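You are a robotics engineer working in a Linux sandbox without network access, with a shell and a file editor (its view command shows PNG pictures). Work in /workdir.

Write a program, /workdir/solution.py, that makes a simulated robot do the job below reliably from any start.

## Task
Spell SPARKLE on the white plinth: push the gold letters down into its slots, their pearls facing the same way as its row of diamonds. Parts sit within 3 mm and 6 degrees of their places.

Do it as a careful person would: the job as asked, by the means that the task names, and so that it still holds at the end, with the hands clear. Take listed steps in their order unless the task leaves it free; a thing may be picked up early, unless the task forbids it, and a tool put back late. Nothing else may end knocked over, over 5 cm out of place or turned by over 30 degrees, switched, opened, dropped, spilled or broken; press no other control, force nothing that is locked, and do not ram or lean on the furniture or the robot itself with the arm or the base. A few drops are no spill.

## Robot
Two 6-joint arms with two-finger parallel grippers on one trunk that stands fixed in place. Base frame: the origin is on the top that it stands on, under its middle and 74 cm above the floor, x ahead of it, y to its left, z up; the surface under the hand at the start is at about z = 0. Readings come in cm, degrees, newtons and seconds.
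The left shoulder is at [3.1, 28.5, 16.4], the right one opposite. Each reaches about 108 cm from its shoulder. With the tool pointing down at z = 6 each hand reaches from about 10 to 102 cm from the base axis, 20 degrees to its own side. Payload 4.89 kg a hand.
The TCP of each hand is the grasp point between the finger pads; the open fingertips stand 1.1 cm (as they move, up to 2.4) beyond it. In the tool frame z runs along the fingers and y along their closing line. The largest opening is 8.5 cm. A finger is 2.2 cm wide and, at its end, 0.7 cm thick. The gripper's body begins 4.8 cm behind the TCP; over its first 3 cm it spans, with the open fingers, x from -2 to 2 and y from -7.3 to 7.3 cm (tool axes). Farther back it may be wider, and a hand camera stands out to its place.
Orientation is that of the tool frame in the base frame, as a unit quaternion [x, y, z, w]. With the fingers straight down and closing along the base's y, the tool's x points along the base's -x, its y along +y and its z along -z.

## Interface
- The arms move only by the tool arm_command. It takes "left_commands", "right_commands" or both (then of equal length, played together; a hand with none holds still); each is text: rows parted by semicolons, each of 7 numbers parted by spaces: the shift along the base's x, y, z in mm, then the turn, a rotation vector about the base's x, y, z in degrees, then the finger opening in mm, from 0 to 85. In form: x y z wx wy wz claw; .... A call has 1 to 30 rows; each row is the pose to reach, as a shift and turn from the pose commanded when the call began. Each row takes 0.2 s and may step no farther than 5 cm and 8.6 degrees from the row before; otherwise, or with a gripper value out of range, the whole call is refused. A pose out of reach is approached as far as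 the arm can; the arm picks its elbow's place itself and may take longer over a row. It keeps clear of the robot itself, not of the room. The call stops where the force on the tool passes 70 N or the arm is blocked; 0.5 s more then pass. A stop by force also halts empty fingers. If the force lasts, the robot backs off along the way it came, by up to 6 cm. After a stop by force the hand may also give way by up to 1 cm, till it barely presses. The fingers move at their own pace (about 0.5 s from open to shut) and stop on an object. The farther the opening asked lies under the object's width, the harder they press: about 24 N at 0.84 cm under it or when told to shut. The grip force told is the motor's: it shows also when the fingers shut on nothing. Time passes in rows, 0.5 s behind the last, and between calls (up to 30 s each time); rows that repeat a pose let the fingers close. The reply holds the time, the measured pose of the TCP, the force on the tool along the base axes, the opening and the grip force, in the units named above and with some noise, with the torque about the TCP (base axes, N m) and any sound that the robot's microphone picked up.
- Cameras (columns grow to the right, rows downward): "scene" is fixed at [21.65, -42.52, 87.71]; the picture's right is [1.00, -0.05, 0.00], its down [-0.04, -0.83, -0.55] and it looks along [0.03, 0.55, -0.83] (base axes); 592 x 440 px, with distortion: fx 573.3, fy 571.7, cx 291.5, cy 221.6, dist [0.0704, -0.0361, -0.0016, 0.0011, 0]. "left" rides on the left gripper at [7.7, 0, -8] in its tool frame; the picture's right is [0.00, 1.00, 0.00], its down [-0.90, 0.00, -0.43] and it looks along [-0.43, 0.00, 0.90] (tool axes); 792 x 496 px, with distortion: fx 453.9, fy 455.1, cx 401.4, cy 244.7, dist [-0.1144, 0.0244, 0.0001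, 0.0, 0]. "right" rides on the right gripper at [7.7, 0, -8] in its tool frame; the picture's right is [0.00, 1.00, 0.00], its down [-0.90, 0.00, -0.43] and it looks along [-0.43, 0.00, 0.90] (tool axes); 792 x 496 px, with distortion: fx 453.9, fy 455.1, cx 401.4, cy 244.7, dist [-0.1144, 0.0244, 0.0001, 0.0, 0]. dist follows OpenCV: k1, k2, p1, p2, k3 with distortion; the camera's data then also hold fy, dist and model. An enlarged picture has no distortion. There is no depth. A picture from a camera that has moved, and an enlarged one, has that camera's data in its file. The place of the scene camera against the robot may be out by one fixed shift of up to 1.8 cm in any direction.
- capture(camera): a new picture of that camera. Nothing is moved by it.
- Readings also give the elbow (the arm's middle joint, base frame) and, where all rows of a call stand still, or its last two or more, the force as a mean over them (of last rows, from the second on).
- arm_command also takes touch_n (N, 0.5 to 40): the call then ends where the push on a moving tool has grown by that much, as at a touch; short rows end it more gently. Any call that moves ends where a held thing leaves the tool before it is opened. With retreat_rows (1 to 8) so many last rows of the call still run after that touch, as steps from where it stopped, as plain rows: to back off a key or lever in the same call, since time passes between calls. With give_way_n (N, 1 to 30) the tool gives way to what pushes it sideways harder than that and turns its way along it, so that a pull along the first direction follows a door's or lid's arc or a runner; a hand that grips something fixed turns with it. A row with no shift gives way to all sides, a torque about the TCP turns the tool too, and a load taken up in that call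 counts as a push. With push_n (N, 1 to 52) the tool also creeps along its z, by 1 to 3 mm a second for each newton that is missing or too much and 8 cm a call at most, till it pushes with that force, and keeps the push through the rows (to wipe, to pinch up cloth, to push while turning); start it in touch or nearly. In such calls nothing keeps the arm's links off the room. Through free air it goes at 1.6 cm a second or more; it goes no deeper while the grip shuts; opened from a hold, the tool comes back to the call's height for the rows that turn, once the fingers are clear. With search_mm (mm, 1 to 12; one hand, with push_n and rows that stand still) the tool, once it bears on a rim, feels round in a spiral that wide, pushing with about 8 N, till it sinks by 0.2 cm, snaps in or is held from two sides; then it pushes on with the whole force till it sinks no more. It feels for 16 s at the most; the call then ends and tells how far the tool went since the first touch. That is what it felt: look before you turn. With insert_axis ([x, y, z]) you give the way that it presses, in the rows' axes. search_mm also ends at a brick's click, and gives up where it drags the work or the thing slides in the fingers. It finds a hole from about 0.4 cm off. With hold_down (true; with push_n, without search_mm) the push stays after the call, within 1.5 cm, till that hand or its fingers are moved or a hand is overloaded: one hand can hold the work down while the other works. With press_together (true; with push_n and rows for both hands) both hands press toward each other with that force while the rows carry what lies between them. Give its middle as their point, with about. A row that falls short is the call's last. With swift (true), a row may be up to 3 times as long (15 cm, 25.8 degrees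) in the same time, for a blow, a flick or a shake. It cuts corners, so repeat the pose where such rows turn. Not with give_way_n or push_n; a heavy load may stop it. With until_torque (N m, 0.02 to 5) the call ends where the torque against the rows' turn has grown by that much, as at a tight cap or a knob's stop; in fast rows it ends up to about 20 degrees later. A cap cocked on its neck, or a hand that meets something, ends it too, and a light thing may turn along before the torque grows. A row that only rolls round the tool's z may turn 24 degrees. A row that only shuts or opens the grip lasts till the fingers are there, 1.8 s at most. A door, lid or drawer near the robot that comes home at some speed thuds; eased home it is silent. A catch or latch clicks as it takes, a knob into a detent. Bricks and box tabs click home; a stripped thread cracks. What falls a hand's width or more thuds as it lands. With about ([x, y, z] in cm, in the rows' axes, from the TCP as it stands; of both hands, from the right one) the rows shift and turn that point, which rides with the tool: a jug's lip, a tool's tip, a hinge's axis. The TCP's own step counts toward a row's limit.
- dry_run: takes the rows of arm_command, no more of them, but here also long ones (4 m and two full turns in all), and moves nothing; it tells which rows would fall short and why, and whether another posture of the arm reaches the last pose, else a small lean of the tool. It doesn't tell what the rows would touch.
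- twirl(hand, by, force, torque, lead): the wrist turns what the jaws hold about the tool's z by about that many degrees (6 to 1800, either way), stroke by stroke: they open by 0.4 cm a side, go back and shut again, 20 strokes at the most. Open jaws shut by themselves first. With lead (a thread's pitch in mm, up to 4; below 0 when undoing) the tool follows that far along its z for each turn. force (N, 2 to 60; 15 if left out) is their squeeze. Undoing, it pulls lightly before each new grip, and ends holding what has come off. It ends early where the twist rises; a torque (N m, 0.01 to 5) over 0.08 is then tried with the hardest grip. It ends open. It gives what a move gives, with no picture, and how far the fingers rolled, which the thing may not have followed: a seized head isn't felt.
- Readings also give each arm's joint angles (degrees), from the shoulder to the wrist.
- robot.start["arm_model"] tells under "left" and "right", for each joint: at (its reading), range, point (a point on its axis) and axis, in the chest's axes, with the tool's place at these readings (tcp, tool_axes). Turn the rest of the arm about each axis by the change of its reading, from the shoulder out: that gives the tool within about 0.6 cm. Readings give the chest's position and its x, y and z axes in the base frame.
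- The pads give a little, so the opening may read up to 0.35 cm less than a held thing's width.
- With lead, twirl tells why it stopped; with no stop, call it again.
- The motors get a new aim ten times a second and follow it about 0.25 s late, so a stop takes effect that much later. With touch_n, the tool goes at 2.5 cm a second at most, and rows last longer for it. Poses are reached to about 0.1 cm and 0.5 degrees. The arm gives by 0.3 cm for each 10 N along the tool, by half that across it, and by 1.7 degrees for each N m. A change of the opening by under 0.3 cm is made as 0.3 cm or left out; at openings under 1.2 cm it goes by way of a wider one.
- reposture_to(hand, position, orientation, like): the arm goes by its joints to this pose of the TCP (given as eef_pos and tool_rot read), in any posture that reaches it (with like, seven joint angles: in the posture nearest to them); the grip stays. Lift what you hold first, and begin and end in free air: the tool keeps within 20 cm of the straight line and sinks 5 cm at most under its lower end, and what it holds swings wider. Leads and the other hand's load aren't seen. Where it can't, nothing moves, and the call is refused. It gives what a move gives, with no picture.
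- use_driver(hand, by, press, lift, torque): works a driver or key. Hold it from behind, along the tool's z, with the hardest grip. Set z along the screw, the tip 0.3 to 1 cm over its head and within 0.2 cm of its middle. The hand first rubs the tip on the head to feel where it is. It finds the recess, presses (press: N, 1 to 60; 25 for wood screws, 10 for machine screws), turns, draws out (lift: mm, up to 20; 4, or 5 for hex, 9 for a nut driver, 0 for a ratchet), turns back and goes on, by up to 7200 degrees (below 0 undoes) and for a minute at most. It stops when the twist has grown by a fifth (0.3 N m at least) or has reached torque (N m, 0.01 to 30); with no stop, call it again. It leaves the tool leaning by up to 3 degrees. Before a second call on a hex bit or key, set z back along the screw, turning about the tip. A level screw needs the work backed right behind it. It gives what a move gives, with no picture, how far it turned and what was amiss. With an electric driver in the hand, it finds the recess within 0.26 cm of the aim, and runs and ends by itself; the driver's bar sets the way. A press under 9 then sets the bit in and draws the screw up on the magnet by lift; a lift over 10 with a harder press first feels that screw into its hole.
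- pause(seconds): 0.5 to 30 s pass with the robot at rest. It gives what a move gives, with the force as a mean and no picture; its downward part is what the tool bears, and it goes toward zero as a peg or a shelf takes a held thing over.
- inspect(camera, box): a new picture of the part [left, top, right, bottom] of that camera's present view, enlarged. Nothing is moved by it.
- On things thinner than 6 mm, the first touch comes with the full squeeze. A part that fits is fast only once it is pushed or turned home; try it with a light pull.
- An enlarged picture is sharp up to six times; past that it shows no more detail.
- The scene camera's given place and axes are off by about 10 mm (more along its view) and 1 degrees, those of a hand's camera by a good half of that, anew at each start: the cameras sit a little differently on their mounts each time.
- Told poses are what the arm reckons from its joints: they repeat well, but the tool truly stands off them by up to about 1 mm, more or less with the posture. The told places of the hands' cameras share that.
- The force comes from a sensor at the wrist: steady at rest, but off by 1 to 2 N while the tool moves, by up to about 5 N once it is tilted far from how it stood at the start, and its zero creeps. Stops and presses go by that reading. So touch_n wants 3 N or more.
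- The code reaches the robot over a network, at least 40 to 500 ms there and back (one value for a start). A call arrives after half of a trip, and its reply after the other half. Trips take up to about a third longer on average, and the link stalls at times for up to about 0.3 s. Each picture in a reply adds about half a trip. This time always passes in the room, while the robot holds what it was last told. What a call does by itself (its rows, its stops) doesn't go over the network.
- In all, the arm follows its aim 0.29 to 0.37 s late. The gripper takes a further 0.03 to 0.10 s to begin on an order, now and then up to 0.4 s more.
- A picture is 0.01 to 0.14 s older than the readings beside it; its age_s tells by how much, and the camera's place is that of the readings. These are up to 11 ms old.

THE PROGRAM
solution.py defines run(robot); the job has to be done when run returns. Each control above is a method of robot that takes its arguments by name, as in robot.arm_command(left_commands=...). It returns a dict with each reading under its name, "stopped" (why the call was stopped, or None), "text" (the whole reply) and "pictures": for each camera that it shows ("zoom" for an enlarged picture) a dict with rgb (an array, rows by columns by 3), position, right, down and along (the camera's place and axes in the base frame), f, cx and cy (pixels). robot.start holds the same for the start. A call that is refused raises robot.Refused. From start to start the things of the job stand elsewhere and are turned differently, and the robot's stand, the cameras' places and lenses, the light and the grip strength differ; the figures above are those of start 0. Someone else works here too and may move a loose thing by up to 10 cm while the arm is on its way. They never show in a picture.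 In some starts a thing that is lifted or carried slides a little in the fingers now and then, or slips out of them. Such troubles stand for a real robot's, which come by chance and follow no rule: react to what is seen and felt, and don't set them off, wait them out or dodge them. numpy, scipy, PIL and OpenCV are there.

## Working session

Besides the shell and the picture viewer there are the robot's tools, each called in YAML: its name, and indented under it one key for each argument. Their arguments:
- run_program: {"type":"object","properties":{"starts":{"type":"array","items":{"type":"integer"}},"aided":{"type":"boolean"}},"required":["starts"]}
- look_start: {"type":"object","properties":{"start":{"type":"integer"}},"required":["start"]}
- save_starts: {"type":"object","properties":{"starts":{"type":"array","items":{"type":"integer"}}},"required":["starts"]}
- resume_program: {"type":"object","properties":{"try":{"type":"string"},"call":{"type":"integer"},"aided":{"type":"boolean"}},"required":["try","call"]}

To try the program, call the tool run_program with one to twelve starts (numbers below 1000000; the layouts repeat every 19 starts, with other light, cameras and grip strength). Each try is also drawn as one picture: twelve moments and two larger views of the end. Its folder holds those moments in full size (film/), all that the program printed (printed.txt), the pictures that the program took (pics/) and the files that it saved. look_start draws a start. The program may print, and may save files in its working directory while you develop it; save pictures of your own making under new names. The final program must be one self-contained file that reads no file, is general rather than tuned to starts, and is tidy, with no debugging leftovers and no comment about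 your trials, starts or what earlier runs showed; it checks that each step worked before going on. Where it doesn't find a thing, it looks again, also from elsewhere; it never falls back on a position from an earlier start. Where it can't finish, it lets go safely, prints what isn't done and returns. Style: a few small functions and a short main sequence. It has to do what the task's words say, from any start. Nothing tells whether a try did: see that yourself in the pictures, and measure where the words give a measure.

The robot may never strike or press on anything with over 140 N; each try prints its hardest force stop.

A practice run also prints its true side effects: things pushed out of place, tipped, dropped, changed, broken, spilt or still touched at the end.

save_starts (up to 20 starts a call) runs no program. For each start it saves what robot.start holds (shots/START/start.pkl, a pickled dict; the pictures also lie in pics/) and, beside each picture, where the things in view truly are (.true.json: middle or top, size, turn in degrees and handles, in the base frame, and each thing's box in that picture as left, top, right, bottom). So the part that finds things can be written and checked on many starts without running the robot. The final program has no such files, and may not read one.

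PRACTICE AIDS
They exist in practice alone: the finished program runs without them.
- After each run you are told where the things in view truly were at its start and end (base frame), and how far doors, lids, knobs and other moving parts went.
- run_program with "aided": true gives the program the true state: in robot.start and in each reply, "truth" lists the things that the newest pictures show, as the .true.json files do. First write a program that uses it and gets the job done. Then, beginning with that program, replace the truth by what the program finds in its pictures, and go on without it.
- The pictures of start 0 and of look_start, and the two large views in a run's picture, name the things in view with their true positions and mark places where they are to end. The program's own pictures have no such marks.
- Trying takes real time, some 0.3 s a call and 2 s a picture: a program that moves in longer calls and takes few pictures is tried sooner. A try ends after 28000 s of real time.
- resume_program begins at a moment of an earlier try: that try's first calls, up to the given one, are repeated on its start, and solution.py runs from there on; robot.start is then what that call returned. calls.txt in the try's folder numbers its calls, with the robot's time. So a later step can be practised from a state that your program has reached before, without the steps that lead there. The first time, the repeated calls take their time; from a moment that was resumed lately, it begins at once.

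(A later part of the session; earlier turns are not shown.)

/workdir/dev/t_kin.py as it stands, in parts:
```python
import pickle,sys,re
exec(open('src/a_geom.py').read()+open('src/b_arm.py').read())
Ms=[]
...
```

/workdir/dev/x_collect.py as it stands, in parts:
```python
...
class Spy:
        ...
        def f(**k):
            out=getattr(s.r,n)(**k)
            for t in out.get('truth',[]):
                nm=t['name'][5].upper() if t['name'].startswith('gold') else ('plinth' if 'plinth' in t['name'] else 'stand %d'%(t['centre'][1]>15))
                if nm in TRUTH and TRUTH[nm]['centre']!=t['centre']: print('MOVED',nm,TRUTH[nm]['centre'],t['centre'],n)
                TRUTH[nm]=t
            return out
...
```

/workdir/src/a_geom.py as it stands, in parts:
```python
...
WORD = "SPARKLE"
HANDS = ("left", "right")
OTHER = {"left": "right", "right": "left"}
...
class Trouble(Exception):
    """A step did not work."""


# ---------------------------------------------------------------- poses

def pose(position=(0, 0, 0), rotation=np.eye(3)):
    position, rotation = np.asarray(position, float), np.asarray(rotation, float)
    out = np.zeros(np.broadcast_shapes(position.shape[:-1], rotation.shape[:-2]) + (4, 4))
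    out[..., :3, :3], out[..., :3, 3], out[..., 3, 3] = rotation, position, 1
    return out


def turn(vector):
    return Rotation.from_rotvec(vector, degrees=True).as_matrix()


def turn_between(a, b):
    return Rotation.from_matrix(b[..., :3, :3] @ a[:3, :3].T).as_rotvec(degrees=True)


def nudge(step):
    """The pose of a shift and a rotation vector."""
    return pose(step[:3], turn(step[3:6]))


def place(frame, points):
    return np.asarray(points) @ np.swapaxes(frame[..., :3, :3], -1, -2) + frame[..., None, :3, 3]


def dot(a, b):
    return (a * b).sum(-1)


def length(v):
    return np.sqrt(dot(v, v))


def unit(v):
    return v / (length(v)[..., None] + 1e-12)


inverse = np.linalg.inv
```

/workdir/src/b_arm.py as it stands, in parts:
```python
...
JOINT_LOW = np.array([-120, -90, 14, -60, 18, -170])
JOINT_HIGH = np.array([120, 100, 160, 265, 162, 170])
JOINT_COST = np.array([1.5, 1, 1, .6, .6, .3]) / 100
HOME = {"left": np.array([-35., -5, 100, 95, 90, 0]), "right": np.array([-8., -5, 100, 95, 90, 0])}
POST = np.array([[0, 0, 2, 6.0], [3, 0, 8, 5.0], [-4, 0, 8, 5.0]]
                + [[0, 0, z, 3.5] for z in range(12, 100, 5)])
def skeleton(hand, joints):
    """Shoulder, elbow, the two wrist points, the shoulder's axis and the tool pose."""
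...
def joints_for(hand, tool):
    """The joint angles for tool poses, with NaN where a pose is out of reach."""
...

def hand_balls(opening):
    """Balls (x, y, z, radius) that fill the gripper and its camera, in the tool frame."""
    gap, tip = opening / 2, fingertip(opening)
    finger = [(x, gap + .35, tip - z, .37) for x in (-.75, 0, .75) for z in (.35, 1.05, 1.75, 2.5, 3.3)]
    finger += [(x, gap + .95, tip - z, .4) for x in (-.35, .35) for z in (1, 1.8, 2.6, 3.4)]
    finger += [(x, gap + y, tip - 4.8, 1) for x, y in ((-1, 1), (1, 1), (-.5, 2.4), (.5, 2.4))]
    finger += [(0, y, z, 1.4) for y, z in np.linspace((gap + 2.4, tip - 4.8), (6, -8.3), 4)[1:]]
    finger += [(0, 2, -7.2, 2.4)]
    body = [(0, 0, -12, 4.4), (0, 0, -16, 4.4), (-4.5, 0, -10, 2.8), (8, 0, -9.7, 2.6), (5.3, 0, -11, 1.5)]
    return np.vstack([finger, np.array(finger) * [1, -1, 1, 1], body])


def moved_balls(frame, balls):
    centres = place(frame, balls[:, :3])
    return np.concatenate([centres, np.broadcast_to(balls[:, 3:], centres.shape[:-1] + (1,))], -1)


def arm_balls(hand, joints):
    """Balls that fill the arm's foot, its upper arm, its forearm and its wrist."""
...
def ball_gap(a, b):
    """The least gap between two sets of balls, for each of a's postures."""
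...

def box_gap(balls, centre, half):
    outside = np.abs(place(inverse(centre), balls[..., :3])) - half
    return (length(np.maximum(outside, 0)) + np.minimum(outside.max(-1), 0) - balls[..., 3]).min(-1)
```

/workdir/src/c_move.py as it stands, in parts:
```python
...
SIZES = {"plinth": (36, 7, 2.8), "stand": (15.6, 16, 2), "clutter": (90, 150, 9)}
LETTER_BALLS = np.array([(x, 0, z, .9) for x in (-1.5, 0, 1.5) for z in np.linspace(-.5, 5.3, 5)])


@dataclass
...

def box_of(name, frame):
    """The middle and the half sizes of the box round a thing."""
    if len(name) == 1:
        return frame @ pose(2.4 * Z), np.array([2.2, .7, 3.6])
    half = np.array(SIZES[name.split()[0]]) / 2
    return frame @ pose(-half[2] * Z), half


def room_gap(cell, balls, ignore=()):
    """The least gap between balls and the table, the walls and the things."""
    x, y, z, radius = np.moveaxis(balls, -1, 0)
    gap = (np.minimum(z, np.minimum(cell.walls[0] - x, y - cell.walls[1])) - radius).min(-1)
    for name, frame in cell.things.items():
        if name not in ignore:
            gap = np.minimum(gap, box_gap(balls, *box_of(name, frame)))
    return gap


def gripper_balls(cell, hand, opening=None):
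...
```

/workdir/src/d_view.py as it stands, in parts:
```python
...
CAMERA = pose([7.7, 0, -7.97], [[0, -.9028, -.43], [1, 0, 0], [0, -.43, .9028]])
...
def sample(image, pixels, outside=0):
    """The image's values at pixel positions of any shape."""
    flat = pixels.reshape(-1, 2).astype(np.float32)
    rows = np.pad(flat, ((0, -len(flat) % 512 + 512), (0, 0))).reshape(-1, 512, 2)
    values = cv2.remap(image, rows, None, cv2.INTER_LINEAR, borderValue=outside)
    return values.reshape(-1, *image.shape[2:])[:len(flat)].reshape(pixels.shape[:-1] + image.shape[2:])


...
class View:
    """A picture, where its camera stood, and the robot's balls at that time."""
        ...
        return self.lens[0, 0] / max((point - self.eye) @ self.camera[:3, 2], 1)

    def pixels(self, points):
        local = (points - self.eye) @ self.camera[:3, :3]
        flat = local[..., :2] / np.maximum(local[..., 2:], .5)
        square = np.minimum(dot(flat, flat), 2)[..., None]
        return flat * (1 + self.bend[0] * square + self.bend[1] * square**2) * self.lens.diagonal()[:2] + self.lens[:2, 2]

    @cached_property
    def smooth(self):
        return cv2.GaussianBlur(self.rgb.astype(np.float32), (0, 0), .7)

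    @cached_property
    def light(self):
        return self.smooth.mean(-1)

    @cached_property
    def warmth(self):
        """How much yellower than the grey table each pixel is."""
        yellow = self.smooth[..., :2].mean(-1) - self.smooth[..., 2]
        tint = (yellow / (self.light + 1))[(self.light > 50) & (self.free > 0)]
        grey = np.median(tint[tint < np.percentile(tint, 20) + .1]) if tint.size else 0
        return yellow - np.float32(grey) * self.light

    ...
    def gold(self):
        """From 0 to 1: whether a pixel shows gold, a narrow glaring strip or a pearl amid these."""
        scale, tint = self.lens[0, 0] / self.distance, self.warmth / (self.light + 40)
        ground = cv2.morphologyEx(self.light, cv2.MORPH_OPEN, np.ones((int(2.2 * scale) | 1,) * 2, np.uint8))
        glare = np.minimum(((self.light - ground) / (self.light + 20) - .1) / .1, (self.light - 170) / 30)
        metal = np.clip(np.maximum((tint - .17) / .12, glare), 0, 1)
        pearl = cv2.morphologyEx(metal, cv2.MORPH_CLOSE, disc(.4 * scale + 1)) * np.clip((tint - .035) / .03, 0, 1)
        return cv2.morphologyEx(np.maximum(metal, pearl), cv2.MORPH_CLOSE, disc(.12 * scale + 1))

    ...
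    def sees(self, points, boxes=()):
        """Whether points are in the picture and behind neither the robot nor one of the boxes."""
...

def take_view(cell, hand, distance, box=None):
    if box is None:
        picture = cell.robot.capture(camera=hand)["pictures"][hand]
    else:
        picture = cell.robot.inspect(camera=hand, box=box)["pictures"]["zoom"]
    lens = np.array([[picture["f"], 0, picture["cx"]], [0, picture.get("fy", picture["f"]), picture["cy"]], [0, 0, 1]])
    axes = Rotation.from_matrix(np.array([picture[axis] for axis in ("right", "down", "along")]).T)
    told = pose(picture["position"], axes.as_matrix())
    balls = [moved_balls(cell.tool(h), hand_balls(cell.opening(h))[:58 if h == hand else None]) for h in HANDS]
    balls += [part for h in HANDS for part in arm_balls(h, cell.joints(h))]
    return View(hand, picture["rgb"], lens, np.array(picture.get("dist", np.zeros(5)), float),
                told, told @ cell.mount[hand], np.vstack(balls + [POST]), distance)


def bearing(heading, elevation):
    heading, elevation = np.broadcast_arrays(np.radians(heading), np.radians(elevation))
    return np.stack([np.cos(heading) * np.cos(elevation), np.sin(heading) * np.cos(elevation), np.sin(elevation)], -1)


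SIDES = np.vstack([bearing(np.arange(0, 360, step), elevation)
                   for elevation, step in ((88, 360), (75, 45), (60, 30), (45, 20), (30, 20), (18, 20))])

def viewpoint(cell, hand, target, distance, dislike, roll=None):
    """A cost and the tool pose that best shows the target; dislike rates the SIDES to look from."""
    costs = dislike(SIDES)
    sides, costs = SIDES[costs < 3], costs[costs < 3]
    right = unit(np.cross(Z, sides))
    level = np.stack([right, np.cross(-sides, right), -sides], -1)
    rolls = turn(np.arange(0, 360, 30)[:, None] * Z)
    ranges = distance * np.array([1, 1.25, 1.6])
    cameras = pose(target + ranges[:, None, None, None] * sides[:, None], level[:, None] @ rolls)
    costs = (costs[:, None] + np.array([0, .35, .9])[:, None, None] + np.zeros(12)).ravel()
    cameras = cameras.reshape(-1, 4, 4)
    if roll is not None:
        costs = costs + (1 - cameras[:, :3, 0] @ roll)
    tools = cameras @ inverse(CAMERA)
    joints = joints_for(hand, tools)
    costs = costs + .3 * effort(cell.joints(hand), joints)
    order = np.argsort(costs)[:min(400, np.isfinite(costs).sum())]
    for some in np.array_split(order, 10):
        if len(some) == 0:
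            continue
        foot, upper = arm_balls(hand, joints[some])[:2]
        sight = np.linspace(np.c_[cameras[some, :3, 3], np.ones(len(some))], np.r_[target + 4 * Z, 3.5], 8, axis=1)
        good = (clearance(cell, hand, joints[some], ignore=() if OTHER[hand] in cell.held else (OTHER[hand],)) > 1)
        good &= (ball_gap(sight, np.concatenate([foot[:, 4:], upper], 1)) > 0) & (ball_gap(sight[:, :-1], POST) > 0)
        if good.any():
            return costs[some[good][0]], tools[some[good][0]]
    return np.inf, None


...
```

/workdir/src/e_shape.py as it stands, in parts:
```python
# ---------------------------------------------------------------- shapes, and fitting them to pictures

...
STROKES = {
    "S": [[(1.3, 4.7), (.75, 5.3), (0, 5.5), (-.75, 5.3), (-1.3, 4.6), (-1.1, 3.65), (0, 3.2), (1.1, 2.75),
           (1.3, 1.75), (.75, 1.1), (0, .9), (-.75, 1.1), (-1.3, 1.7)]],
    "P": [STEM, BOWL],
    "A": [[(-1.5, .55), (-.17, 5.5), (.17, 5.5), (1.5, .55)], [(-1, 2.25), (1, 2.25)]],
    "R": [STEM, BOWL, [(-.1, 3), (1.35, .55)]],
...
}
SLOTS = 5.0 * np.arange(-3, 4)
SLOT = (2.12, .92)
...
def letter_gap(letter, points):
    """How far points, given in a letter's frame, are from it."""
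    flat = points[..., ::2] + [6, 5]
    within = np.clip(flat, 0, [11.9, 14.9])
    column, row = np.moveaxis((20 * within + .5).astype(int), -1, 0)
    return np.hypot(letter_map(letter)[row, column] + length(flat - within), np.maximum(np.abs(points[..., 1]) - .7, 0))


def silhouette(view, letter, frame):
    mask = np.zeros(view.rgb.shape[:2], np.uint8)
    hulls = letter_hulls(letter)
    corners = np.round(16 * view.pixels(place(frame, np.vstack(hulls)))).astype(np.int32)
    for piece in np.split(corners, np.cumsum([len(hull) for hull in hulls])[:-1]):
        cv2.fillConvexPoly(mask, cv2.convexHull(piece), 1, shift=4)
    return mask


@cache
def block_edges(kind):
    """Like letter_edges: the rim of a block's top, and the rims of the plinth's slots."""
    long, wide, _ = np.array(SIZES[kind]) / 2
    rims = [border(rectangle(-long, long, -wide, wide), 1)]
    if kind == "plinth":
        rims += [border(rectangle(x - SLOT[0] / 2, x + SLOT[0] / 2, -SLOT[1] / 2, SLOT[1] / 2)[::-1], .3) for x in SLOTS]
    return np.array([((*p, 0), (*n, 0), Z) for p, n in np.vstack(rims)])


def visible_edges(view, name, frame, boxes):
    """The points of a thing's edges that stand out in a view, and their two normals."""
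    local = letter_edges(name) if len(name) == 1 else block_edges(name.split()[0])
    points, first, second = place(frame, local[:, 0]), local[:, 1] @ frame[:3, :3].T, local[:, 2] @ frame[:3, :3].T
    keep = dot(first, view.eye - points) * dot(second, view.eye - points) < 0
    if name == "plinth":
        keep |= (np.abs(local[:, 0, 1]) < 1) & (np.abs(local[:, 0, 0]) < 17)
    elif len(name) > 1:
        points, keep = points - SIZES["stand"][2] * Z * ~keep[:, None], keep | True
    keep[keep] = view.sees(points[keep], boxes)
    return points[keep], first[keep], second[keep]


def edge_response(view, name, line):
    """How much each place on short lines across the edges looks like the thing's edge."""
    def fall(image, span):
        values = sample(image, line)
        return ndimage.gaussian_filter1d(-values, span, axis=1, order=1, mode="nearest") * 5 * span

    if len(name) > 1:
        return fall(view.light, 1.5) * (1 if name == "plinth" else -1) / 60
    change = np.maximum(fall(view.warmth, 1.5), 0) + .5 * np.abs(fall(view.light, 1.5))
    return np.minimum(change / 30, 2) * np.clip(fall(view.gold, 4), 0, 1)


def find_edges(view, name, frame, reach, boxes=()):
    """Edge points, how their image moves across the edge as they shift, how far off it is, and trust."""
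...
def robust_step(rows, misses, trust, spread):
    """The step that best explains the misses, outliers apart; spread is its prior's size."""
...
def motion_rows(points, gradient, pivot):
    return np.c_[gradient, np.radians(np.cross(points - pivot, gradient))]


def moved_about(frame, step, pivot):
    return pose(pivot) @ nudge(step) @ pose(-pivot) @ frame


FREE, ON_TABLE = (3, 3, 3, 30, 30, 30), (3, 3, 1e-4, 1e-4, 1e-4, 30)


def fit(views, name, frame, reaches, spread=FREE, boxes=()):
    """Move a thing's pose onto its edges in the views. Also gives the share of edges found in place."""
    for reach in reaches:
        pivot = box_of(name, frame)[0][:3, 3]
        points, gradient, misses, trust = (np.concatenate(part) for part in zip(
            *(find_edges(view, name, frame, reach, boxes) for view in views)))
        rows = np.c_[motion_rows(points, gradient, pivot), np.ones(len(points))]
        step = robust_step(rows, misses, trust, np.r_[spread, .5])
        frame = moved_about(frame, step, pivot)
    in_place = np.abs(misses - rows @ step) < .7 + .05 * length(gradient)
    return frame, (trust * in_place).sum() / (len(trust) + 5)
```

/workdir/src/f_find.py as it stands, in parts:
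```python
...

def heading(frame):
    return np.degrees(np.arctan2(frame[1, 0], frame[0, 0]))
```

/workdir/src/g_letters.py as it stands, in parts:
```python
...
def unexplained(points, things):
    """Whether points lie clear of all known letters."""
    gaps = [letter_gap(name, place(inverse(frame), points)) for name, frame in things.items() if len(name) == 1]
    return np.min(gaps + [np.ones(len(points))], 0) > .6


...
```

View /workdir/v/m.png

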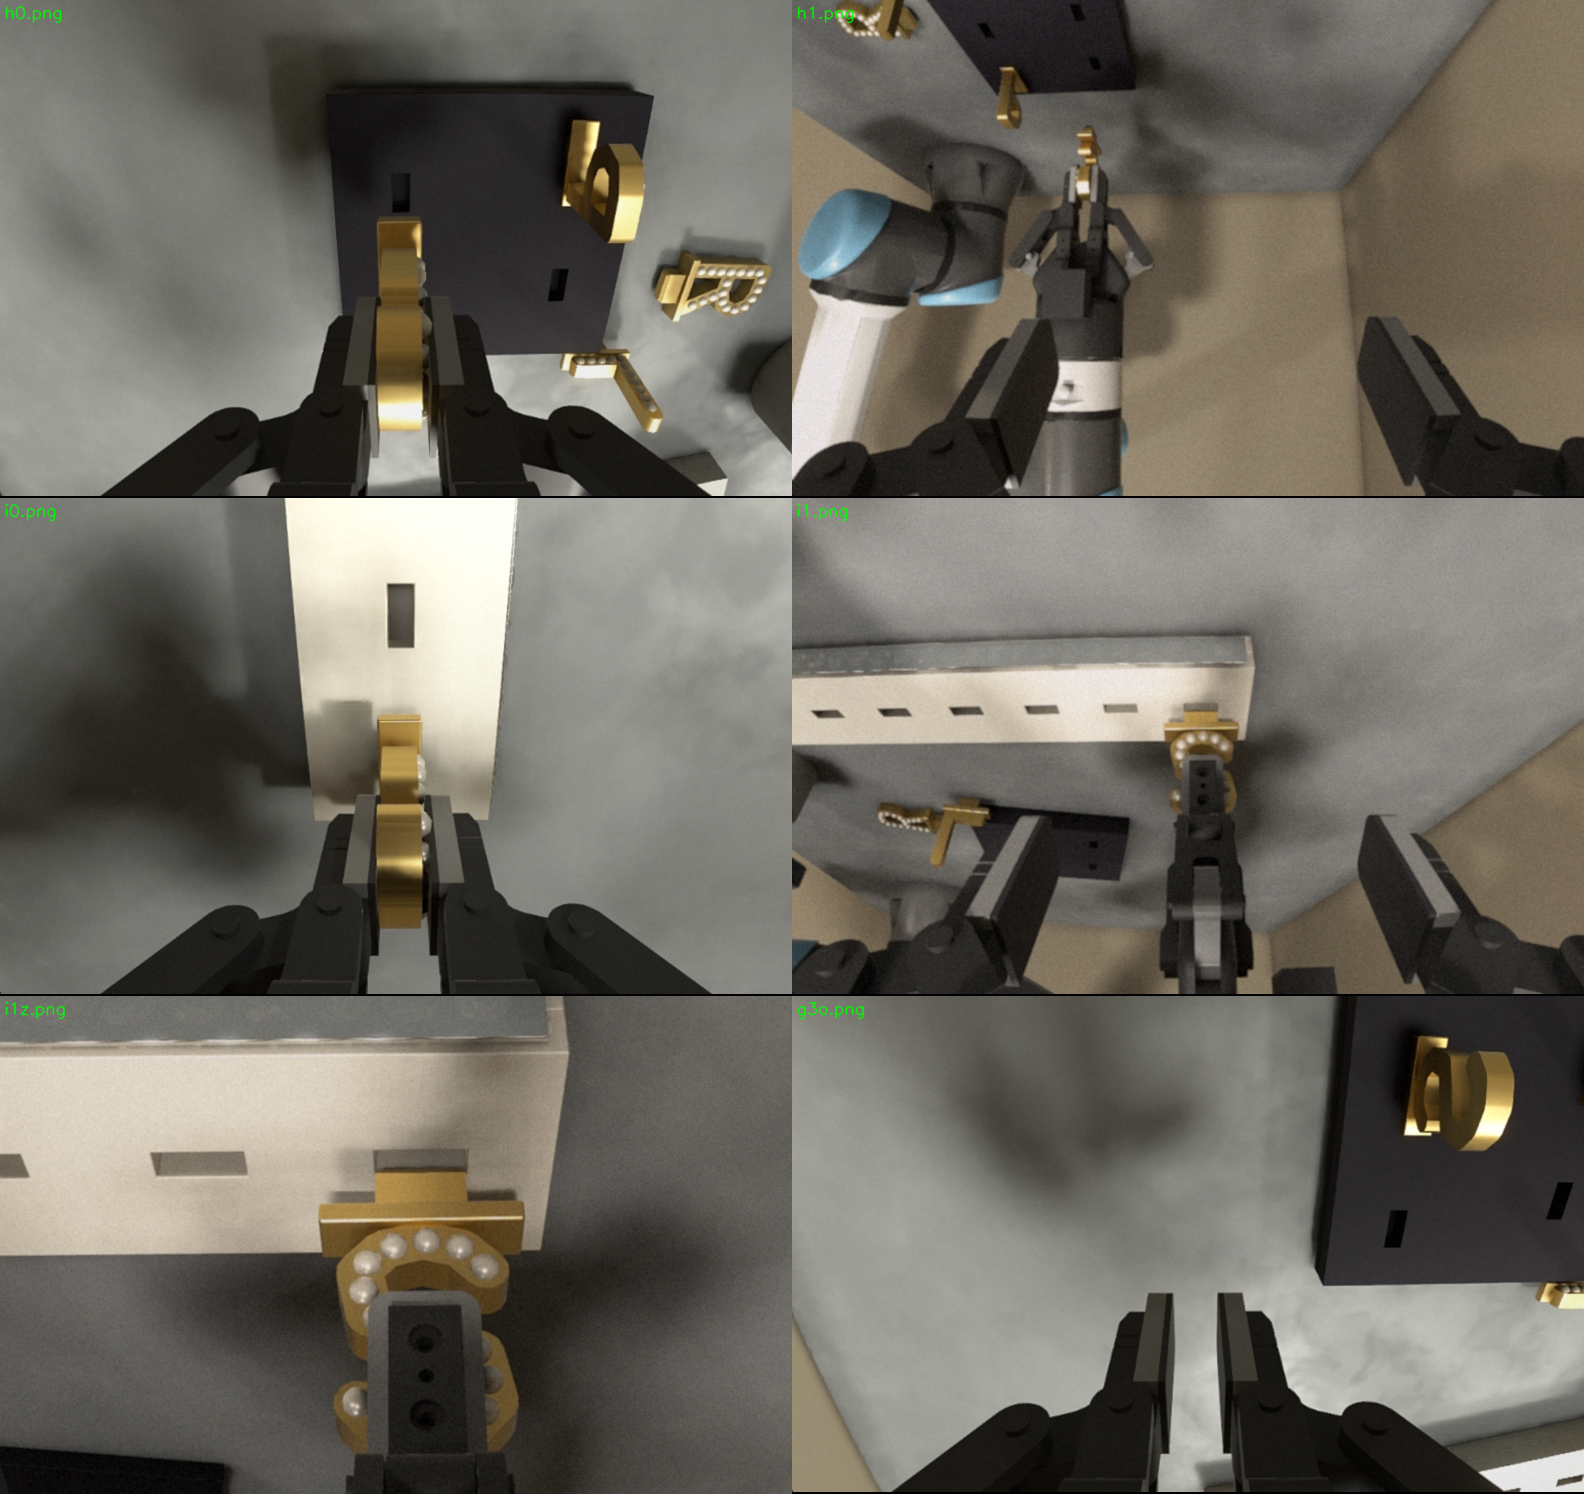

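```bash
cd /workdir && mkdir -p old && cp -r src old/src1 && python3 - <<'E'
import os
e=open('src/e_shape.py').read()
i=e.index('def silhouette'); j=e.index('@cache\ndef block_edges'); k=e.index('def visible_edges')
shape=e[:i]+e[j:k]
shape=shape.replace('shapes, and fitting them to pictures','the shapes of the things')
shape=shape.replace('SLOTS = 5.0','''LETTER_BALLS = np.array([(x, 0, z, .9) for x in (-1.5, 0, 1.5) for z in np.linspace(-.5, 5.3, 5)])
SIZES = {"plinth": (36, 7, 2.8), "stand": (15.6, 16, 2)}  # their frames lie in the middle of the top
SLOTS = 5.0''')
shape+='''def box_of(name, frame):
    """The middle and the half sizes of the box round a thing."""
    if name in STROKES:
        return frame @ pose(2.4 * Z), np.array([2.2, .7, 3.6])
    half = np.array(SIZES[name.split()[0]]) / 2
    return frame @ pose(-half[2] * Z), half


def thing_gap(name, frame, balls):
    """The least gap between a thing and each set of balls."""
    if name in STROKES:
        return (letter_gap(name, place(inverse(frame), balls[..., :3])) - balls[..., 3]).min(-1)
    centre, half = box_of(name, frame)
    outside = np.abs(place(inverse(centre), balls[..., :3])) - half
    return (length(np.maximum(outside, 0)) - balls[..., 3]).min(-1)


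'''
fit='# ---------------------------------------------------------------- fitting shapes to pictures\n\nFREE, ON_TABLE = (3, 3, 3, 30, 30, 30), (3, 3, 1e-4, 1e-4, 1e-4, 30)\n\n\n'+e[i:j]+e[k:].replace('FREE, ON_TABLE = (3, 3, 3, 30, 30, 30), (3, 3, 1e-4, 1e-4, 1e-4, 30)\n\n\n','')
fit=fit.replace('len(name) == 1','name in STROKES').replace('len(name) > 1','name not in STROKES')
open('src/c_shape.py','w').write(shape); open('src/f_fit.py','w').write(fit)
os.rename('src/d_view.py','src/e_view.py'); os.rename('src/f_find.py','src/g_find.py'); os.rename('src/g_letters.py','src/h_letters.py'); os.remove('src/e_shape.py'); os.remove('src/c_move.py')
b=open('src/b_arm.py').read()
b=b[:b.index('def box_gap')]
b=b.replace('''def hand_balls(opening):
    """Balls (x, y, z, radius) that fill the gripper and its camera, in the tool frame."""
''','''@cache
def hand_balls(opening):
    """Balls (x, y, z, radius) that fill the fingers and, the last five, the gripper's body and camera."""
''')
b=b.replace('''    centres = place(frame, balls[:, :3])
    return np.concatenate([centres, np.broadcast_to(balls[:, 3:], centres.shape[:-1] + (1,))], -1)''','''    centres = place(frame, balls[..., :3])
    return np.concatenate([centres, np.broadcast_to(balls[..., 3:], centres.shape[:-1] + (1,))], -1)''')
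b=b.replace('''HOME = {"left": np.array([-35., -5, 100, 95, 90, 0]), "right": np.array([-8., -5, 100, 95, 90, 0])}''','''HOME = {"left": np.array([-30., -8, 80, 72, 90, 0]), "right": np.array([-5., -8, 80, 72, 90, 0])}''')
b=b.replace('''def moved_balls''','''def hands_at(tools, openings):
    return moved_balls(tools, np.array([hand_balls(round(opening, 1)) for opening in openings]))


def moved_balls''')
open('src/b_arm.py','w').write(b)
E
cat > src/d_move.py <<'E'
# ---------------------------------------------------------------- the cell and moving in it

CLUTTER = 9.0  # nothing on the table is higher than this
FRONT_LIMIT, RIGHT_LIMIT = 69, -54.5  # the arms keep within this x and this y, short of the walls


@dataclass
class Cell:
    """The robot and what it knows."""
    robot: object
    now: dict
    claw: dict = field(default_factory=lambda: dict.fromkeys(HANDS, 8.5))
    things: dict = field(default_factory=dict)  # name: pose in the base frame
    held: dict = field(default_factory=dict)  # hand: (letter, the tool's pose in the letter's frame)
    mount: dict = field(default_factory=dict)  # hand: the camera's true pose in its told one
    views: list = field(default_factory=list)
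    unsure: bool = True
    setbacks: int = 0
    dice: np.random.Generator = field(default_factory=lambda: np.random.default_rng(0))

    def tool(self, hand):
        return pose(self.now[hand + "_eef_pos"], Rotation.from_quat(self.now[hand + "_tool_rot"]).as_matrix())

    def joints(self, hand):
        return np.delete(self.now[hand + "_joint angles"], 2)

    def opening(self, hand):
        return round(self.now[hand + "_opening"], 1)

    def free_hands(self):
        return [hand for hand in HANDS if hand not in self.held]

    def slot(self, letter):
        return self.things["plinth"] @ pose(SLOTS[WORD.index(letter)] * X)


def room_gap(balls, floor):
    x, y, z, radius = np.moveaxis(balls, -1, 0)
    return (np.minimum(z - floor, np.minimum(FRONT_LIMIT - x, y - RIGHT_LIMIT)) - radius).min(-1)


def things_gap(things, balls):
    return np.min([thing_gap(name, frame, balls) for name, frame in things.items()], 0)


def gripper_balls(cell, hand):
    """The gripper as it is, with its load, in the tool frame."""
    load = [moved_balls(inverse(cell.held[hand][1]), LETTER_BALLS)] if hand in cell.held else []
    return np.vstack(load + [hand_balls(cell.opening(hand))])


def body_balls(cell, hand, joints=None):
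    joints = cell.joints(hand) if joints is None else joints
    gripper = moved_balls(skeleton(hand, joints)[-1], gripper_balls(cell, hand))
    return np.concatenate([*arm_balls(hand, joints), gripper], -2)


def clearance(hand, joints, gripper, floor=CLUTTER, others=POST[:0]):
    """The least gap, in each posture, between an arm and the room, the robot and other balls."""
    foot, upper, fore, end = arm_balls(hand, joints)
    gripper = moved_balls(skeleton(hand, joints)[-1], gripper)
    front, links = np.concatenate([end, gripper], -2), np.concatenate([upper, fore, end], -2)
    others = np.vstack([others, POST, arm_balls(OTHER[hand], HOME[hand])[0][:4]])
    return np.min([room_gap(gripper, floor), room_gap(links, max(floor, CLUTTER - 1)) - .5,
                   ball_gap(np.concatenate([links, gripper], -2), others) - 1,
                   ball_gap(front, np.concatenate([foot, upper], -2)) - 2,
                   ball_gap(gripper[..., -5:, :], fore[..., 3:, :]) - 1], 0)


def effort(a, b):
    return length((b - a) * JOINT_COST)


def find_route(cell, hand, goal, margin=2.0):
    """Postures from the present one to the goal with free straight joint moves between them."""
    start, gripper, others = cell.joints(hand), gripper_balls(cell, hand), body_balls(cell, OTHER[hand])
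    ends = clearance(hand, np.array([start, goal]), gripper, others=others)

    def free(a, b):
        line = np.linspace(a, b, int(np.abs((b - a) * JOINT_COST).max() * 50) + 4)
        need = np.min([margin + 0 * line[:, 0], ends[0] - .2 + 4 * effort(start, line), ends[1] - .2 + 4 * effort(goal, line)], 0)
        return all((clearance(hand, line[k::4], gripper, others=others) > need[k::4]).all() for k in (1, 3, 0, 2))

    if not ends[1] > 0:
        return None
    if free(start, goal):
        return [start, goal]
    vias = start + cell.dice.uniform(-.1, 1.1, (500, 1)) * (goal - start)
    vias += cell.dice.normal(size=(500, 6)) * cell.dice.random((500, 1)) * [30, 30, 30, 40, 30, 30]
    vias = np.clip(vias, JOINT_LOW, JOINT_HIGH)
    vias = vias[clearance(hand, vias, gripper, others=others) > margin + 1]
    trees = [[start]], [[goal]]
    for via in vias[np.argsort(effort(start, vias) + effort(vias, goal))][:120]:
        joined = []
        for tree in trees:
            nearest = tree[:1] + sorted(tree[1:], key=lambda path: effort(path[-1], via))[:1]
            joined.append(next((path + [via] for path in nearest if free(path[-1], via)), None))
            tree += filter(None, joined[-1:])
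        if all(joined):
            return joined[0] + joined[1][-2::-1]
    return None


def play(cell, hand, poses, **options):
    """Move through tool poses; True if the last one was reached."""
    for first in range(0, len(poses), 26):
        part, origin = poses[first:first + 26], cell.tool(hand)
        rows = [(*(10 * (p[:3, 3] - origin[:3, 3])), *turn_between(origin, p), 10 * cell.claw[hand]) for p in part]
        text = "; ".join(" ".join(f"{value:.2f}" for value in row) for row in rows)
        cell.now = cell.robot.arm_command(**{hand + "_commands": text}, **options)
        for holder in list(cell.held):
            if cell.opening(holder) < .5:
                cell.unsure = True
                raise Trouble(f"{cell.held.pop(holder)[0]} slipped out of the {holder} hand")
        if cell.now["stopped"] or length(cell.tool(hand)[:3, 3] - part[-1][:3, 3]) > .6:
            return False
    return True


def follow(cell, hand, route, goal=None):
    if route is None:
        raise NoWay(f"the {hand} arm has no free way")
    poses = []
    for a, b in zip(route, route[1:]):
        line = skeleton(hand, np.linspace(a, b, 41))[-1]
        steps = [max(length(q[:3, 3] - p[:3, 3]) / 4.2, length(turn_between(p, q)) / 7.5) for p, q in zip(line, line[1:])]
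        count = int(max(40 * max(steps), np.abs(b - a).max() / 9)) + 1
        shares = np.r_[.4, np.arange(1, count), count - .3, count] / count
        poses += list(skeleton(hand, a + shares[:, None] * (b - a))[-1])
    if not play(cell, hand, poses + [poses[-1] if goal is None else goal]):
        raise Trouble(f"the {hand} arm stopped on its way ({cell.now['stopped']})")


def go_home(cell, hand):
    if effort(cell.joints(hand), HOME[hand]) > .05:
        follow(cell, hand, find_route(cell, hand, HOME[hand]))


def travel(cell, hand, goal, then=(), shoo=True):
    """Go to a tool pose through free air. The other hand leaves if it is in the way there or then."""
    joints = joints_for(hand, np.array([goal, *then]))
    crowded = shoo and not ball_gap(body_balls(cell, hand, joints), body_balls(cell, OTHER[hand])).min() > 2.5
    route = None if crowded else find_route(cell, hand, joints[0])
    if route is None and shoo:
        go_home(cell, OTHER[hand])
        route = find_route(cell, hand, joints[0])
    follow(cell, hand, route, goal)


def slide(cell, hand, goal, step=1.5, **options):
    """Move the tool in a straight line; True if it got there."""
    origin = cell.tool(hand)
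    shift, twist = goal[:3, 3] - origin[:3, 3], turn_between(origin, goal)
    shares = np.linspace(0, 1, int(max(length(shift) / step, length(twist) / 4)) + 2)[1:, None]
    return play(cell, hand, pose(origin[:3, 3] + shares * shift, turn(shares * twist) @ origin[:3, :3]), **options)


def feel(cell, hand, goal, force=6):
    """Slide to a pose that should be reached without a touch."""
    if not slide(cell, hand, goal, .5, touch_n=force):
        cell.unsure = True
        raise Trouble(f"the {hand} hand met something")


def set_claw(cell, hand, opening):
    cell.claw[hand] = min(opening, 8.5)
    play(cell, hand, [cell.tool(hand)] * 3)


def backed(tools, distance):
    return tools @ pose(-distance * Z)


def raised(tools, gripper):
    """The poses straight above these at which the gripper's balls are clear of the clutter."""
    balls = moved_balls(tools, gripper)
    rise = np.maximum(CLUTTER + 1 - (balls[..., 2] - balls[..., 3]).min(-1), 0)
    return pose(rise[..., None] * Z) @ tools


def withdraw(cell, hand, back=4):
    """Bring a hand up out of the clutter. If it is to be empty, it first opens and backs away."""
    if hand not in cell.held:
        if cell.claw[hand] == 0:
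            set_claw(cell, hand, cell.opening(hand) + PLAY)
        slide(cell, hand, backed(cell.tool(hand), back), .8)
    above = raised(cell.tool(hand), gripper_balls(cell, hand))
    if above[2, 3] > cell.tool(hand)[2, 3] + .3:
        slide(cell, hand, above)


E
python3 - <<'E'
s=open('/workdir/src/a_geom.py').read()
s=s.replace('''    """A step did not work."""

''','''    """A step did not work."""


class NoWay(Trouble):
    """A move was not begun, for want of a free way."""

''')
s=s.replace('''inverse = np.linalg.inv
''','''def heading(frame):
    return np.degrees(np.arctan2(frame[1, 0], frame[0, 0]))


def mismatch(a, b):
    """The distance and the angle between two poses."""
    return length(a[:3, 3] - b[:3, 3]), length(turn_between(a, b))


inverse = np.linalg.inv
''')
open('/workdir/src/a_geom.py','w').write(s)
s=open('/workdir/src/e_view.py').read()
i=s.index('def take_view'); j=s.index('def bearing'); k=s.index('def viewpoint')
s=s[:i]+'''def take_view(cell, hand, distance, zoom=1):
    """A picture from a hand's camera of things about that far away; zoom enlarges its middle."""
    if zoom > 1.2:
        box = np.round([396 - 396 / zoom, 248 - 248 / zoom, 396 + 396 / zoom, 248 + 248 / zoom])
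        picture = cell.robot.inspect(camera=hand, box=box.astype(int).tolist())["pictures"]["zoom"]
    else:
        picture = cell.robot.capture(camera=hand)["pictures"][hand]
    lens = np.array([[picture["f"], 0, picture["cx"]], [0, picture.get("fy", picture["f"]), picture["cy"]], [0, 0, 1]])
    axes = Rotation.from_matrix(np.array([picture[axis] for axis in ("right", "down", "along")]).T)
    told = pose(picture["position"], axes.as_matrix())
    balls = [moved_balls(cell.tool(h), hand_balls(cell.opening(h))[:-5 if h == hand else None]) for h in HANDS]
    balls += [part for h in HANDS for part in arm_balls(h, cell.joints(h))]
    return View(hand, picture["rgb"], lens, np.array(picture.get("dist", np.zeros(5)), float),
                told, told @ cell.mount.get(hand, np.eye(4)), np.vstack(balls + [POST]), distance)


'''+s[j:k]+'''def sight_line(eyes, target):
    """Balls that fill the way from cameras to a target, but for its last part."""
    return np.linspace(np.insert(eyes, 3, 1, axis=-1), np.r_[target, 3.5], 10, axis=-2)[..., :-2, :]


def viewpoints(cell, hand, target, distance, dislike, roll):
    """Costs and tool poses that show the target well; dislike rates the SIDES to look from."""
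    costs = dislike(SIDES)
    sides, costs = SIDES[costs < 3], costs[costs < 3]
    right = unit(np.cross(Z, sides))
    level = np.stack([right, np.cross(-sides, right), -sides], -1)
    ranges = distance * np.array([1, 1.25, 1.6])
    cameras = pose(target + ranges[:, None, None, None] * sides[:, None], level[:, None] @ turn(np.arange(0, 360, 30)[:, None] * Z))
    costs = costs[:, None] + np.array([0, .35, .9])[:, None, None] - cameras[..., :3, 0] @ roll
    eyes, tools = cameras.reshape(-1, 4, 4)[:, :3, 3], cameras.reshape(-1, 4, 4) @ inverse(CAMERA)
    joints = joints_for(hand, tools)
    costs = costs.ravel() + .3 * effort(cell.joints(hand), joints)
    others = body_balls(cell, OTHER[hand], None if OTHER[hand] in cell.held else HOME[OTHER[hand]])
    found = []
    for some in np.array_split(np.argsort(costs)[:min(1200, np.isfinite(costs).sum())], 20):
        if len(some) and len(found) < 6:
            sight, (foot, upper) = sight_line(eyes[some], target), arm_balls(hand, joints[some])[:2]
            good = clearance(hand, joints[some], gripper_balls(cell, hand), others=others) > 1
            good &= ball_gap(sight, np.concatenate([foot[:, 1:], upper], 1)) > 0
            good &= ball_gap(sight, np.vstack([POST, others[others[:, 3] > 2]])) > 0
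            found += [(costs[k], hand, tools[k]) for k in some[good]]
    return found[:6]


def look(cell, hands, target, distance, dislike, roll=0 * X, width=np.inf):
    """Point the best placed of the hands' cameras at the target and take a picture about that wide."""
    options = [option for hand in hands for option in viewpoints(cell, hand, target, distance, dislike, roll)]
    for _, hand, tool in sorted(options, key=lambda option: option[0]):
        eye, shoo = (tool @ CAMERA)[:3, 3], OTHER[hand] not in cell.held
        try:
            if shoo and ball_gap(sight_line(eye, target), body_balls(cell, OTHER[hand])[7:]) < 2:
                go_home(cell, OTHER[hand])
            travel(cell, hand, tool, shoo=shoo)
        except NoWay:
            continue
        return take_view(cell, hand, length(eye - target), 1.75 * length(eye - target) / width)
    return None


def towards(side):
    return lambda sides: np.arccos(np.clip(sides @ unit(side), -1, 1)) * 2


'''
open('/workdir/src/e_view.py','w').write(s)
s=open('/workdir/src/f_fit.py').read()
s=s[:s.index('def fit(')]+'''def fit(views, name, frame, reaches, spread=FREE, boxes=(), axes=np.eye(3)):
    """Move a thing's pose onto its edges in the views. Also gives the share of edges found in place.

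    Each reach is how far edges are looked for in one round. The spread tells how freely the
    thing may shift along and turn about the axes."""
    axes = np.kron(np.eye(2), axes)
    for reach in reaches:
        pivot = box_of(name, frame)[0][:3, 3]
        points, gradient, misses, trust = (np.concatenate(part) for part in zip(
            *(find_edges(view, name, frame, reach, boxes) for view in views)))
        rows = np.c_[motion_rows(points, gradient, pivot) @ axes, np.ones(len(points))]
        step = robust_step(rows, misses, trust, np.r_[spread, .5])
        frame = moved_about(frame, axes @ step[:6], pivot)
    in_place = np.abs(misses - rows @ step) < .7 + .05 * length(gradient)
    return frame, (trust * in_place).sum() / (len(trust) + 5)


def boxes_but(things, name):
    return [box_of(other, frame) for other, frame in things.items() if other != name]


'''
s=s.replace('''    return np.minimum(change / 30, 2) * np.clip(fall(view.gold, 4), 0, 1)''','''    return np.minimum(change / 30, 2) * np.clip(np.maximum(fall(view.gold, 4), fall(view.tint, 4) / .3), 0, 1)''')
open('/workdir/src/f_fit.py','w').write(s)
s=open('/workdir/src/e_view.py').read()
s=s.replace('''    @cached_property
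    def gold(self):''','''    @cached_property
    def tint(self):
        return self.warmth / (self.light + 40)

    @cached_property
    def gold(self):''').replace("scale, tint = self.lens[0, 0] / self.distance, self.warmth / (self.light + 40)","scale = self.lens[0, 0] / self.distance").replace("(tint - .17)","(self.tint - .17)").replace("(tint - .035)","(self.tint - .035)")
s=s.replace("tint = (yellow / (self.light + 1))[","ratio = (yellow / (self.light + 1))[").replace("np.median(tint[tint < np.percentile(tint, 20) + .1]) if tint.size","np.median(ratio[ratio < np.percentile(ratio, 20) + .1]) if ratio.size")
open('/workdir/src/e_view.py','w').write(s)
E
cat > src/g_find.py <<'E'
# ---------------------------------------------------------------- finding the plinth and the stands

GRAIN = .4
TABLE = np.stack(np.meshgrid(np.arange(-8, 68, GRAIN), np.arange(-52, 92, GRAIN), [0.], indexing="ij"), -1)[:, :, 0]
DIAMOND_PITCH = 1.5


def plan_view(views, kind):
    """Over the table, at the height of a block's top: above 0 where it is as bright or dark as that top."""
    total, count = np.zeros((2,) + TABLE.shape[:2], np.float32)
    for view in views:
        pixels = view.pixels(TABLE + SIZES[kind][2] * Z)
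        seen, light = sample(view.free, pixels) > .99, np.log(sample(view.light, pixels) + 10)
        if seen.any():
            contrast = np.clip(light - np.median(light[seen]), -.9, .6)
            total += seen * (contrast - .15 if kind == "plinth" else -contrast - .3)
            count += seen
    return total / np.maximum(count, 1)


def match_block(plan, kind):
    """The pose at which a block's top best matches a plan view."""
    long, wide, high = np.array(SIZES[kind]) / [2, 2, 1]
    grid = np.stack(np.meshgrid(*[np.arange(-52, 53) * GRAIN] * 2, [0.], indexing="ij"), -1)[:, :, 0]
    best = -np.inf, None
    for yaw in range(0, 180, 3):
        x, y, _ = np.moveaxis(np.abs(grid @ turn(yaw * Z)), -1, 0)
        beyond = np.maximum(x - long, y - wide)
        inner, ring = beyond < 0, (beyond > 0) & (beyond < 1.6)
        pattern = inner / inner.sum() - ring / ring.sum()
        if kind == "plinth":
            slots = (y < .5) & (np.abs(x[..., None] - SLOTS).min(-1) < 1.1)
            pattern += .3 * (inner / inner.sum() - slots / slots.sum())
        score = cv2.filter2D(plan, -1, pattern.astype(np.float32), borderType=cv2.BORDER_CONSTANT)
        at = np.unravel_index(score.argmax(), score.shape)
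        if score[at] > best[0]:
            best = score[at], pose(TABLE[at] + high * Z, turn(yaw * Z))
    return best[1]


def find_stands(cell, views):
    plan, stands = plan_view(views, "stand"), {}
    for name in ("stand 1", "stand 2", "stand 3"):
        frame, share = fit(views, name, match_block(plan, "stand"), (1, .6, .3), ON_TABLE, boxes_but(cell.things, name))
        plan[length(TABLE - frame[:3, 3]) < 11] = -.3
        if share > .4:
            stands[name] = frame
    cell.things = {name: frame for name, frame in cell.things.items() if not name.startswith("stand")} | stands


def seated(cell):
    """The letters that are known to stand in their slots."""
    misses = {name: mismatch(cell.things[name], cell.slot(name)) for name in WORD if name in cell.things}
    return [name for name, (distance, angle) in misses.items() if distance < .3 and angle < 6]


def move_plinth(cell, frame):
    """Note a new pose of the plinth, with the letters in it. Its front stays the side that it was."""
    yaw = heading(frame)
    if "plinth" in cell.things and frame[:3, 0] @ cell.things["plinth"][:3, 0] < 0:
        yaw += 180
    letters = seated(cell)
    cell.things["plinth"] = pose([*frame[:2, 3], SIZES["plinth"][2]], turn(yaw * Z))
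    cell.things.update({letter: cell.slot(letter) for letter in letters})


def spot_plinth(cell, view, spread):
    """The plinth's pose in one view, or None."""
    frame = match_block(plan_view([view], "plinth"), "plinth")
    frame = frame @ nudge(np.r_[0, 0, 0, 0, 0, 180 * (frame[:3, 0] @ cell.things["plinth"][:3, 0] < 0)])
    letters = [box_of(letter, frame @ pose(SLOTS[WORD.index(letter)] * X)) for letter in seated(cell)]
    frame, share = fit([view], "plinth", frame, (1.2, .8, .4, .2, .1), spread, letters)
    return frame if share > .6 else None


def solve_mount(views, frames):
    """The camera's true place on its hand, the plinth's pose and the pixels that stay unexplained."""
    found = [find_edges(view, "plinth", frame, .1) for view, frame in zip(views, frames)]
    x, y, _ = np.mean([frame[:3, 3] for frame in frames], 0)
    mount, plinth = np.eye(4), pose([x, y, SIZES["plinth"][2]], turn(heading(frames[0]) * Z))
    for _ in range(5):
        rows, misses = [], []
        for view, frame, (points, gradient, miss, _) in zip(views, frames, found):
            camera = view.told @ mount
            now = place(plinth @ inverse(frame), points)
            local, slope = place(inverse(camera), now), gradient @ view.camera[:3, :3]
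            local *= place(inverse(view.camera), points)[:, 2:] / local[:, 2:]
            misses.append(miss - dot(slope, local - place(inverse(view.camera), points)))
            rows.append(np.c_[motion_rows(now, slope @ camera[:3, :3].T, plinth[:3, 3]),
                              -motion_rows(local, slope, 0), np.ones(len(now))])
        rows, misses, trust = np.vstack(rows), np.concatenate(misses), np.concatenate([f[3] for f in found])
        step = robust_step(rows, misses, trust, np.r_[ON_TABLE, 2, 2, 2, 2, 2, 2, .5])
        plinth, mount = moved_about(plinth, step, plinth[:3, 3]), mount @ nudge(step[6:])
    return mount, plinth, np.percentile(np.abs(misses - rows @ step)[trust > .5], 90)


def calibrate(cell, hand):
    """Learn how a camera sits on its hand from four views in which the plinth stood still."""
    views, frames = [], []
    for along, side, roll, distance in 3 * [(-10, Z, X, 24), (8, Z - .8 * Y, -X, 34), (10, Z, Y, 24), (-8, Z + .8 * Y, X, 34)]:
        plinth = cell.things["plinth"]
        view = look(cell, [hand], place(plinth, [along * X])[0], distance, towards(plinth[:3, :3] @ side),
                    plinth[:3, :3] @ roll * (.4 if plinth[0, 0] > 0 else -.4))
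        frame = spot_plinth(cell, view, FREE) if view else None
        if frame is None:
            continue
        views, frames = views[-3:] + [view], frames[-3:] + [frame]
        move_plinth(cell, frame)
        if len(views) == 4:
            mount, plinth, miss = solve_mount(views, frames)
            if miss < 1.5:
                cell.mount[hand] = mount
                move_plinth(cell, plinth)
                return
    raise Trouble(f"the {hand} camera found no steady plinth")


def diamond_evidence(view, plinth, side, boxes):
    """Above 0 if this long side of the plinth repeats at the diamonds' pitch, below 0 if it is plain."""
    x, z = np.meshgrid(np.arange(-16.5, 16.5, .05), np.arange(-2.3, -.6, .05))
    points = place(plinth, np.stack([x, 0 * x + side * SIZES["plinth"][1] / 2, z], -1))
    seen = view.sees(points[::11].reshape(-1, 3), boxes).reshape(-1, x.shape[1]).all(0)
    if seen.sum() * .05 < 4 * DIAMOND_PITCH:
        return 0
    light = np.log(sample(view.light, view.pixels(points)) + 10)
    ripple = np.clip(light - ndimage.gaussian_filter1d(light, 6), -.08, .08) * ndimage.minimum_filter1d(seen, 30)

    def power(waves):
        return (np.abs(ripple @ np.exp(2j * np.pi * np.outer(x[0], waves) / DIAMOND_PITCH))**2).mean()

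    return np.log(power([1, 2, 3, 4]) / power([1.4, 1.6, 2.4, 2.6, 3.4, 3.6]) + 1e-9) - .7


def find_front(cell):
    """Turn the plinth's frame so that its diamonds face the way of a letter's pearls."""
    evidence = 0
    for count, (along, side) in enumerate(product((0, -9, 9, 0), (-1, 1))):
        plinth = cell.things["plinth"]
        view = look(cell, cell.free_hands(), place(plinth, [(along, 3.5 * side, -1.4)])[0], 28,
                    towards(side * plinth[:3, 1] + .8 * Z), .3 * plinth[:3, 0] * np.sign(plinth[0, 0]), width=26)
        if view:
            plinth, share = fit([view], "plinth", plinth, (.4, .2, .1), ON_TABLE)
            if share < .5:
                raise Trouble("the plinth is not where it was")
            evidence -= side * diamond_evidence(view, plinth, side, boxes_but(cell.things, "plinth"))
        if count and abs(evidence) > 1.2:
            cell.things["plinth"] = cell.things["plinth"] @ nudge(np.r_[0, 0, 0, 0, 0, 180 * (evidence < 0)])
            return
    raise Trouble("the diamonds were not seen")


E
cat src/f_fit.py | head -30
```

```text
# ---------------------------------------------------------------- fitting shapes to pictures

FREE, ON_TABLE = (3, 3, 3, 30, 30, 30), (3, 3, 1e-4, 1e-4, 1e-4, 30)


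def silhouette(view, letter, frame):
    mask = np.zeros(view.rgb.shape[:2], np.uint8)
    hulls = letter_hulls(letter)
    corners = np.round(16 * view.pixels(place(frame, np.vstack(hulls)))).astype(np.int32)
    for piece in np.split(corners, np.cumsum([len(hull) for hull in hulls])[:-1]):
        cv2.fillConvexPoly(mask, cv2.convexHull(piece), 1, shift=4)
    return mask


def visible_edges(view, name, frame, boxes):
    """The points of a thing's edges that stand out in a view, and their two normals."""
    local = letter_edges(name) if name in STROKES else block_edges(name.split()[0])
    points, first, second = place(frame, local[:, 0]), local[:, 1] @ frame[:3, :3].T, local[:, 2] @ frame[:3, :3].T
    keep = dot(first, view.eye - points) * dot(second, view.eye - points) < 0
    if name == "plinth":
        keep |= (np.abs(local[:, 0, 1]) < 1) & (np.abs(local[:, 0, 0]) < 17)
    elif name not in STROKES:
        points, keep = points - SIZES["stand"][2] * Z * ~keep[:, None], keep | True
    keep[keep] = view.sees(points[keep], boxes)
    return points[keep], first[keep], second[keep]


def edge_response(view, name, line):
    """How much each place on short lines across the edges looks like the thing's edge."""
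    def fall(image, span):
```

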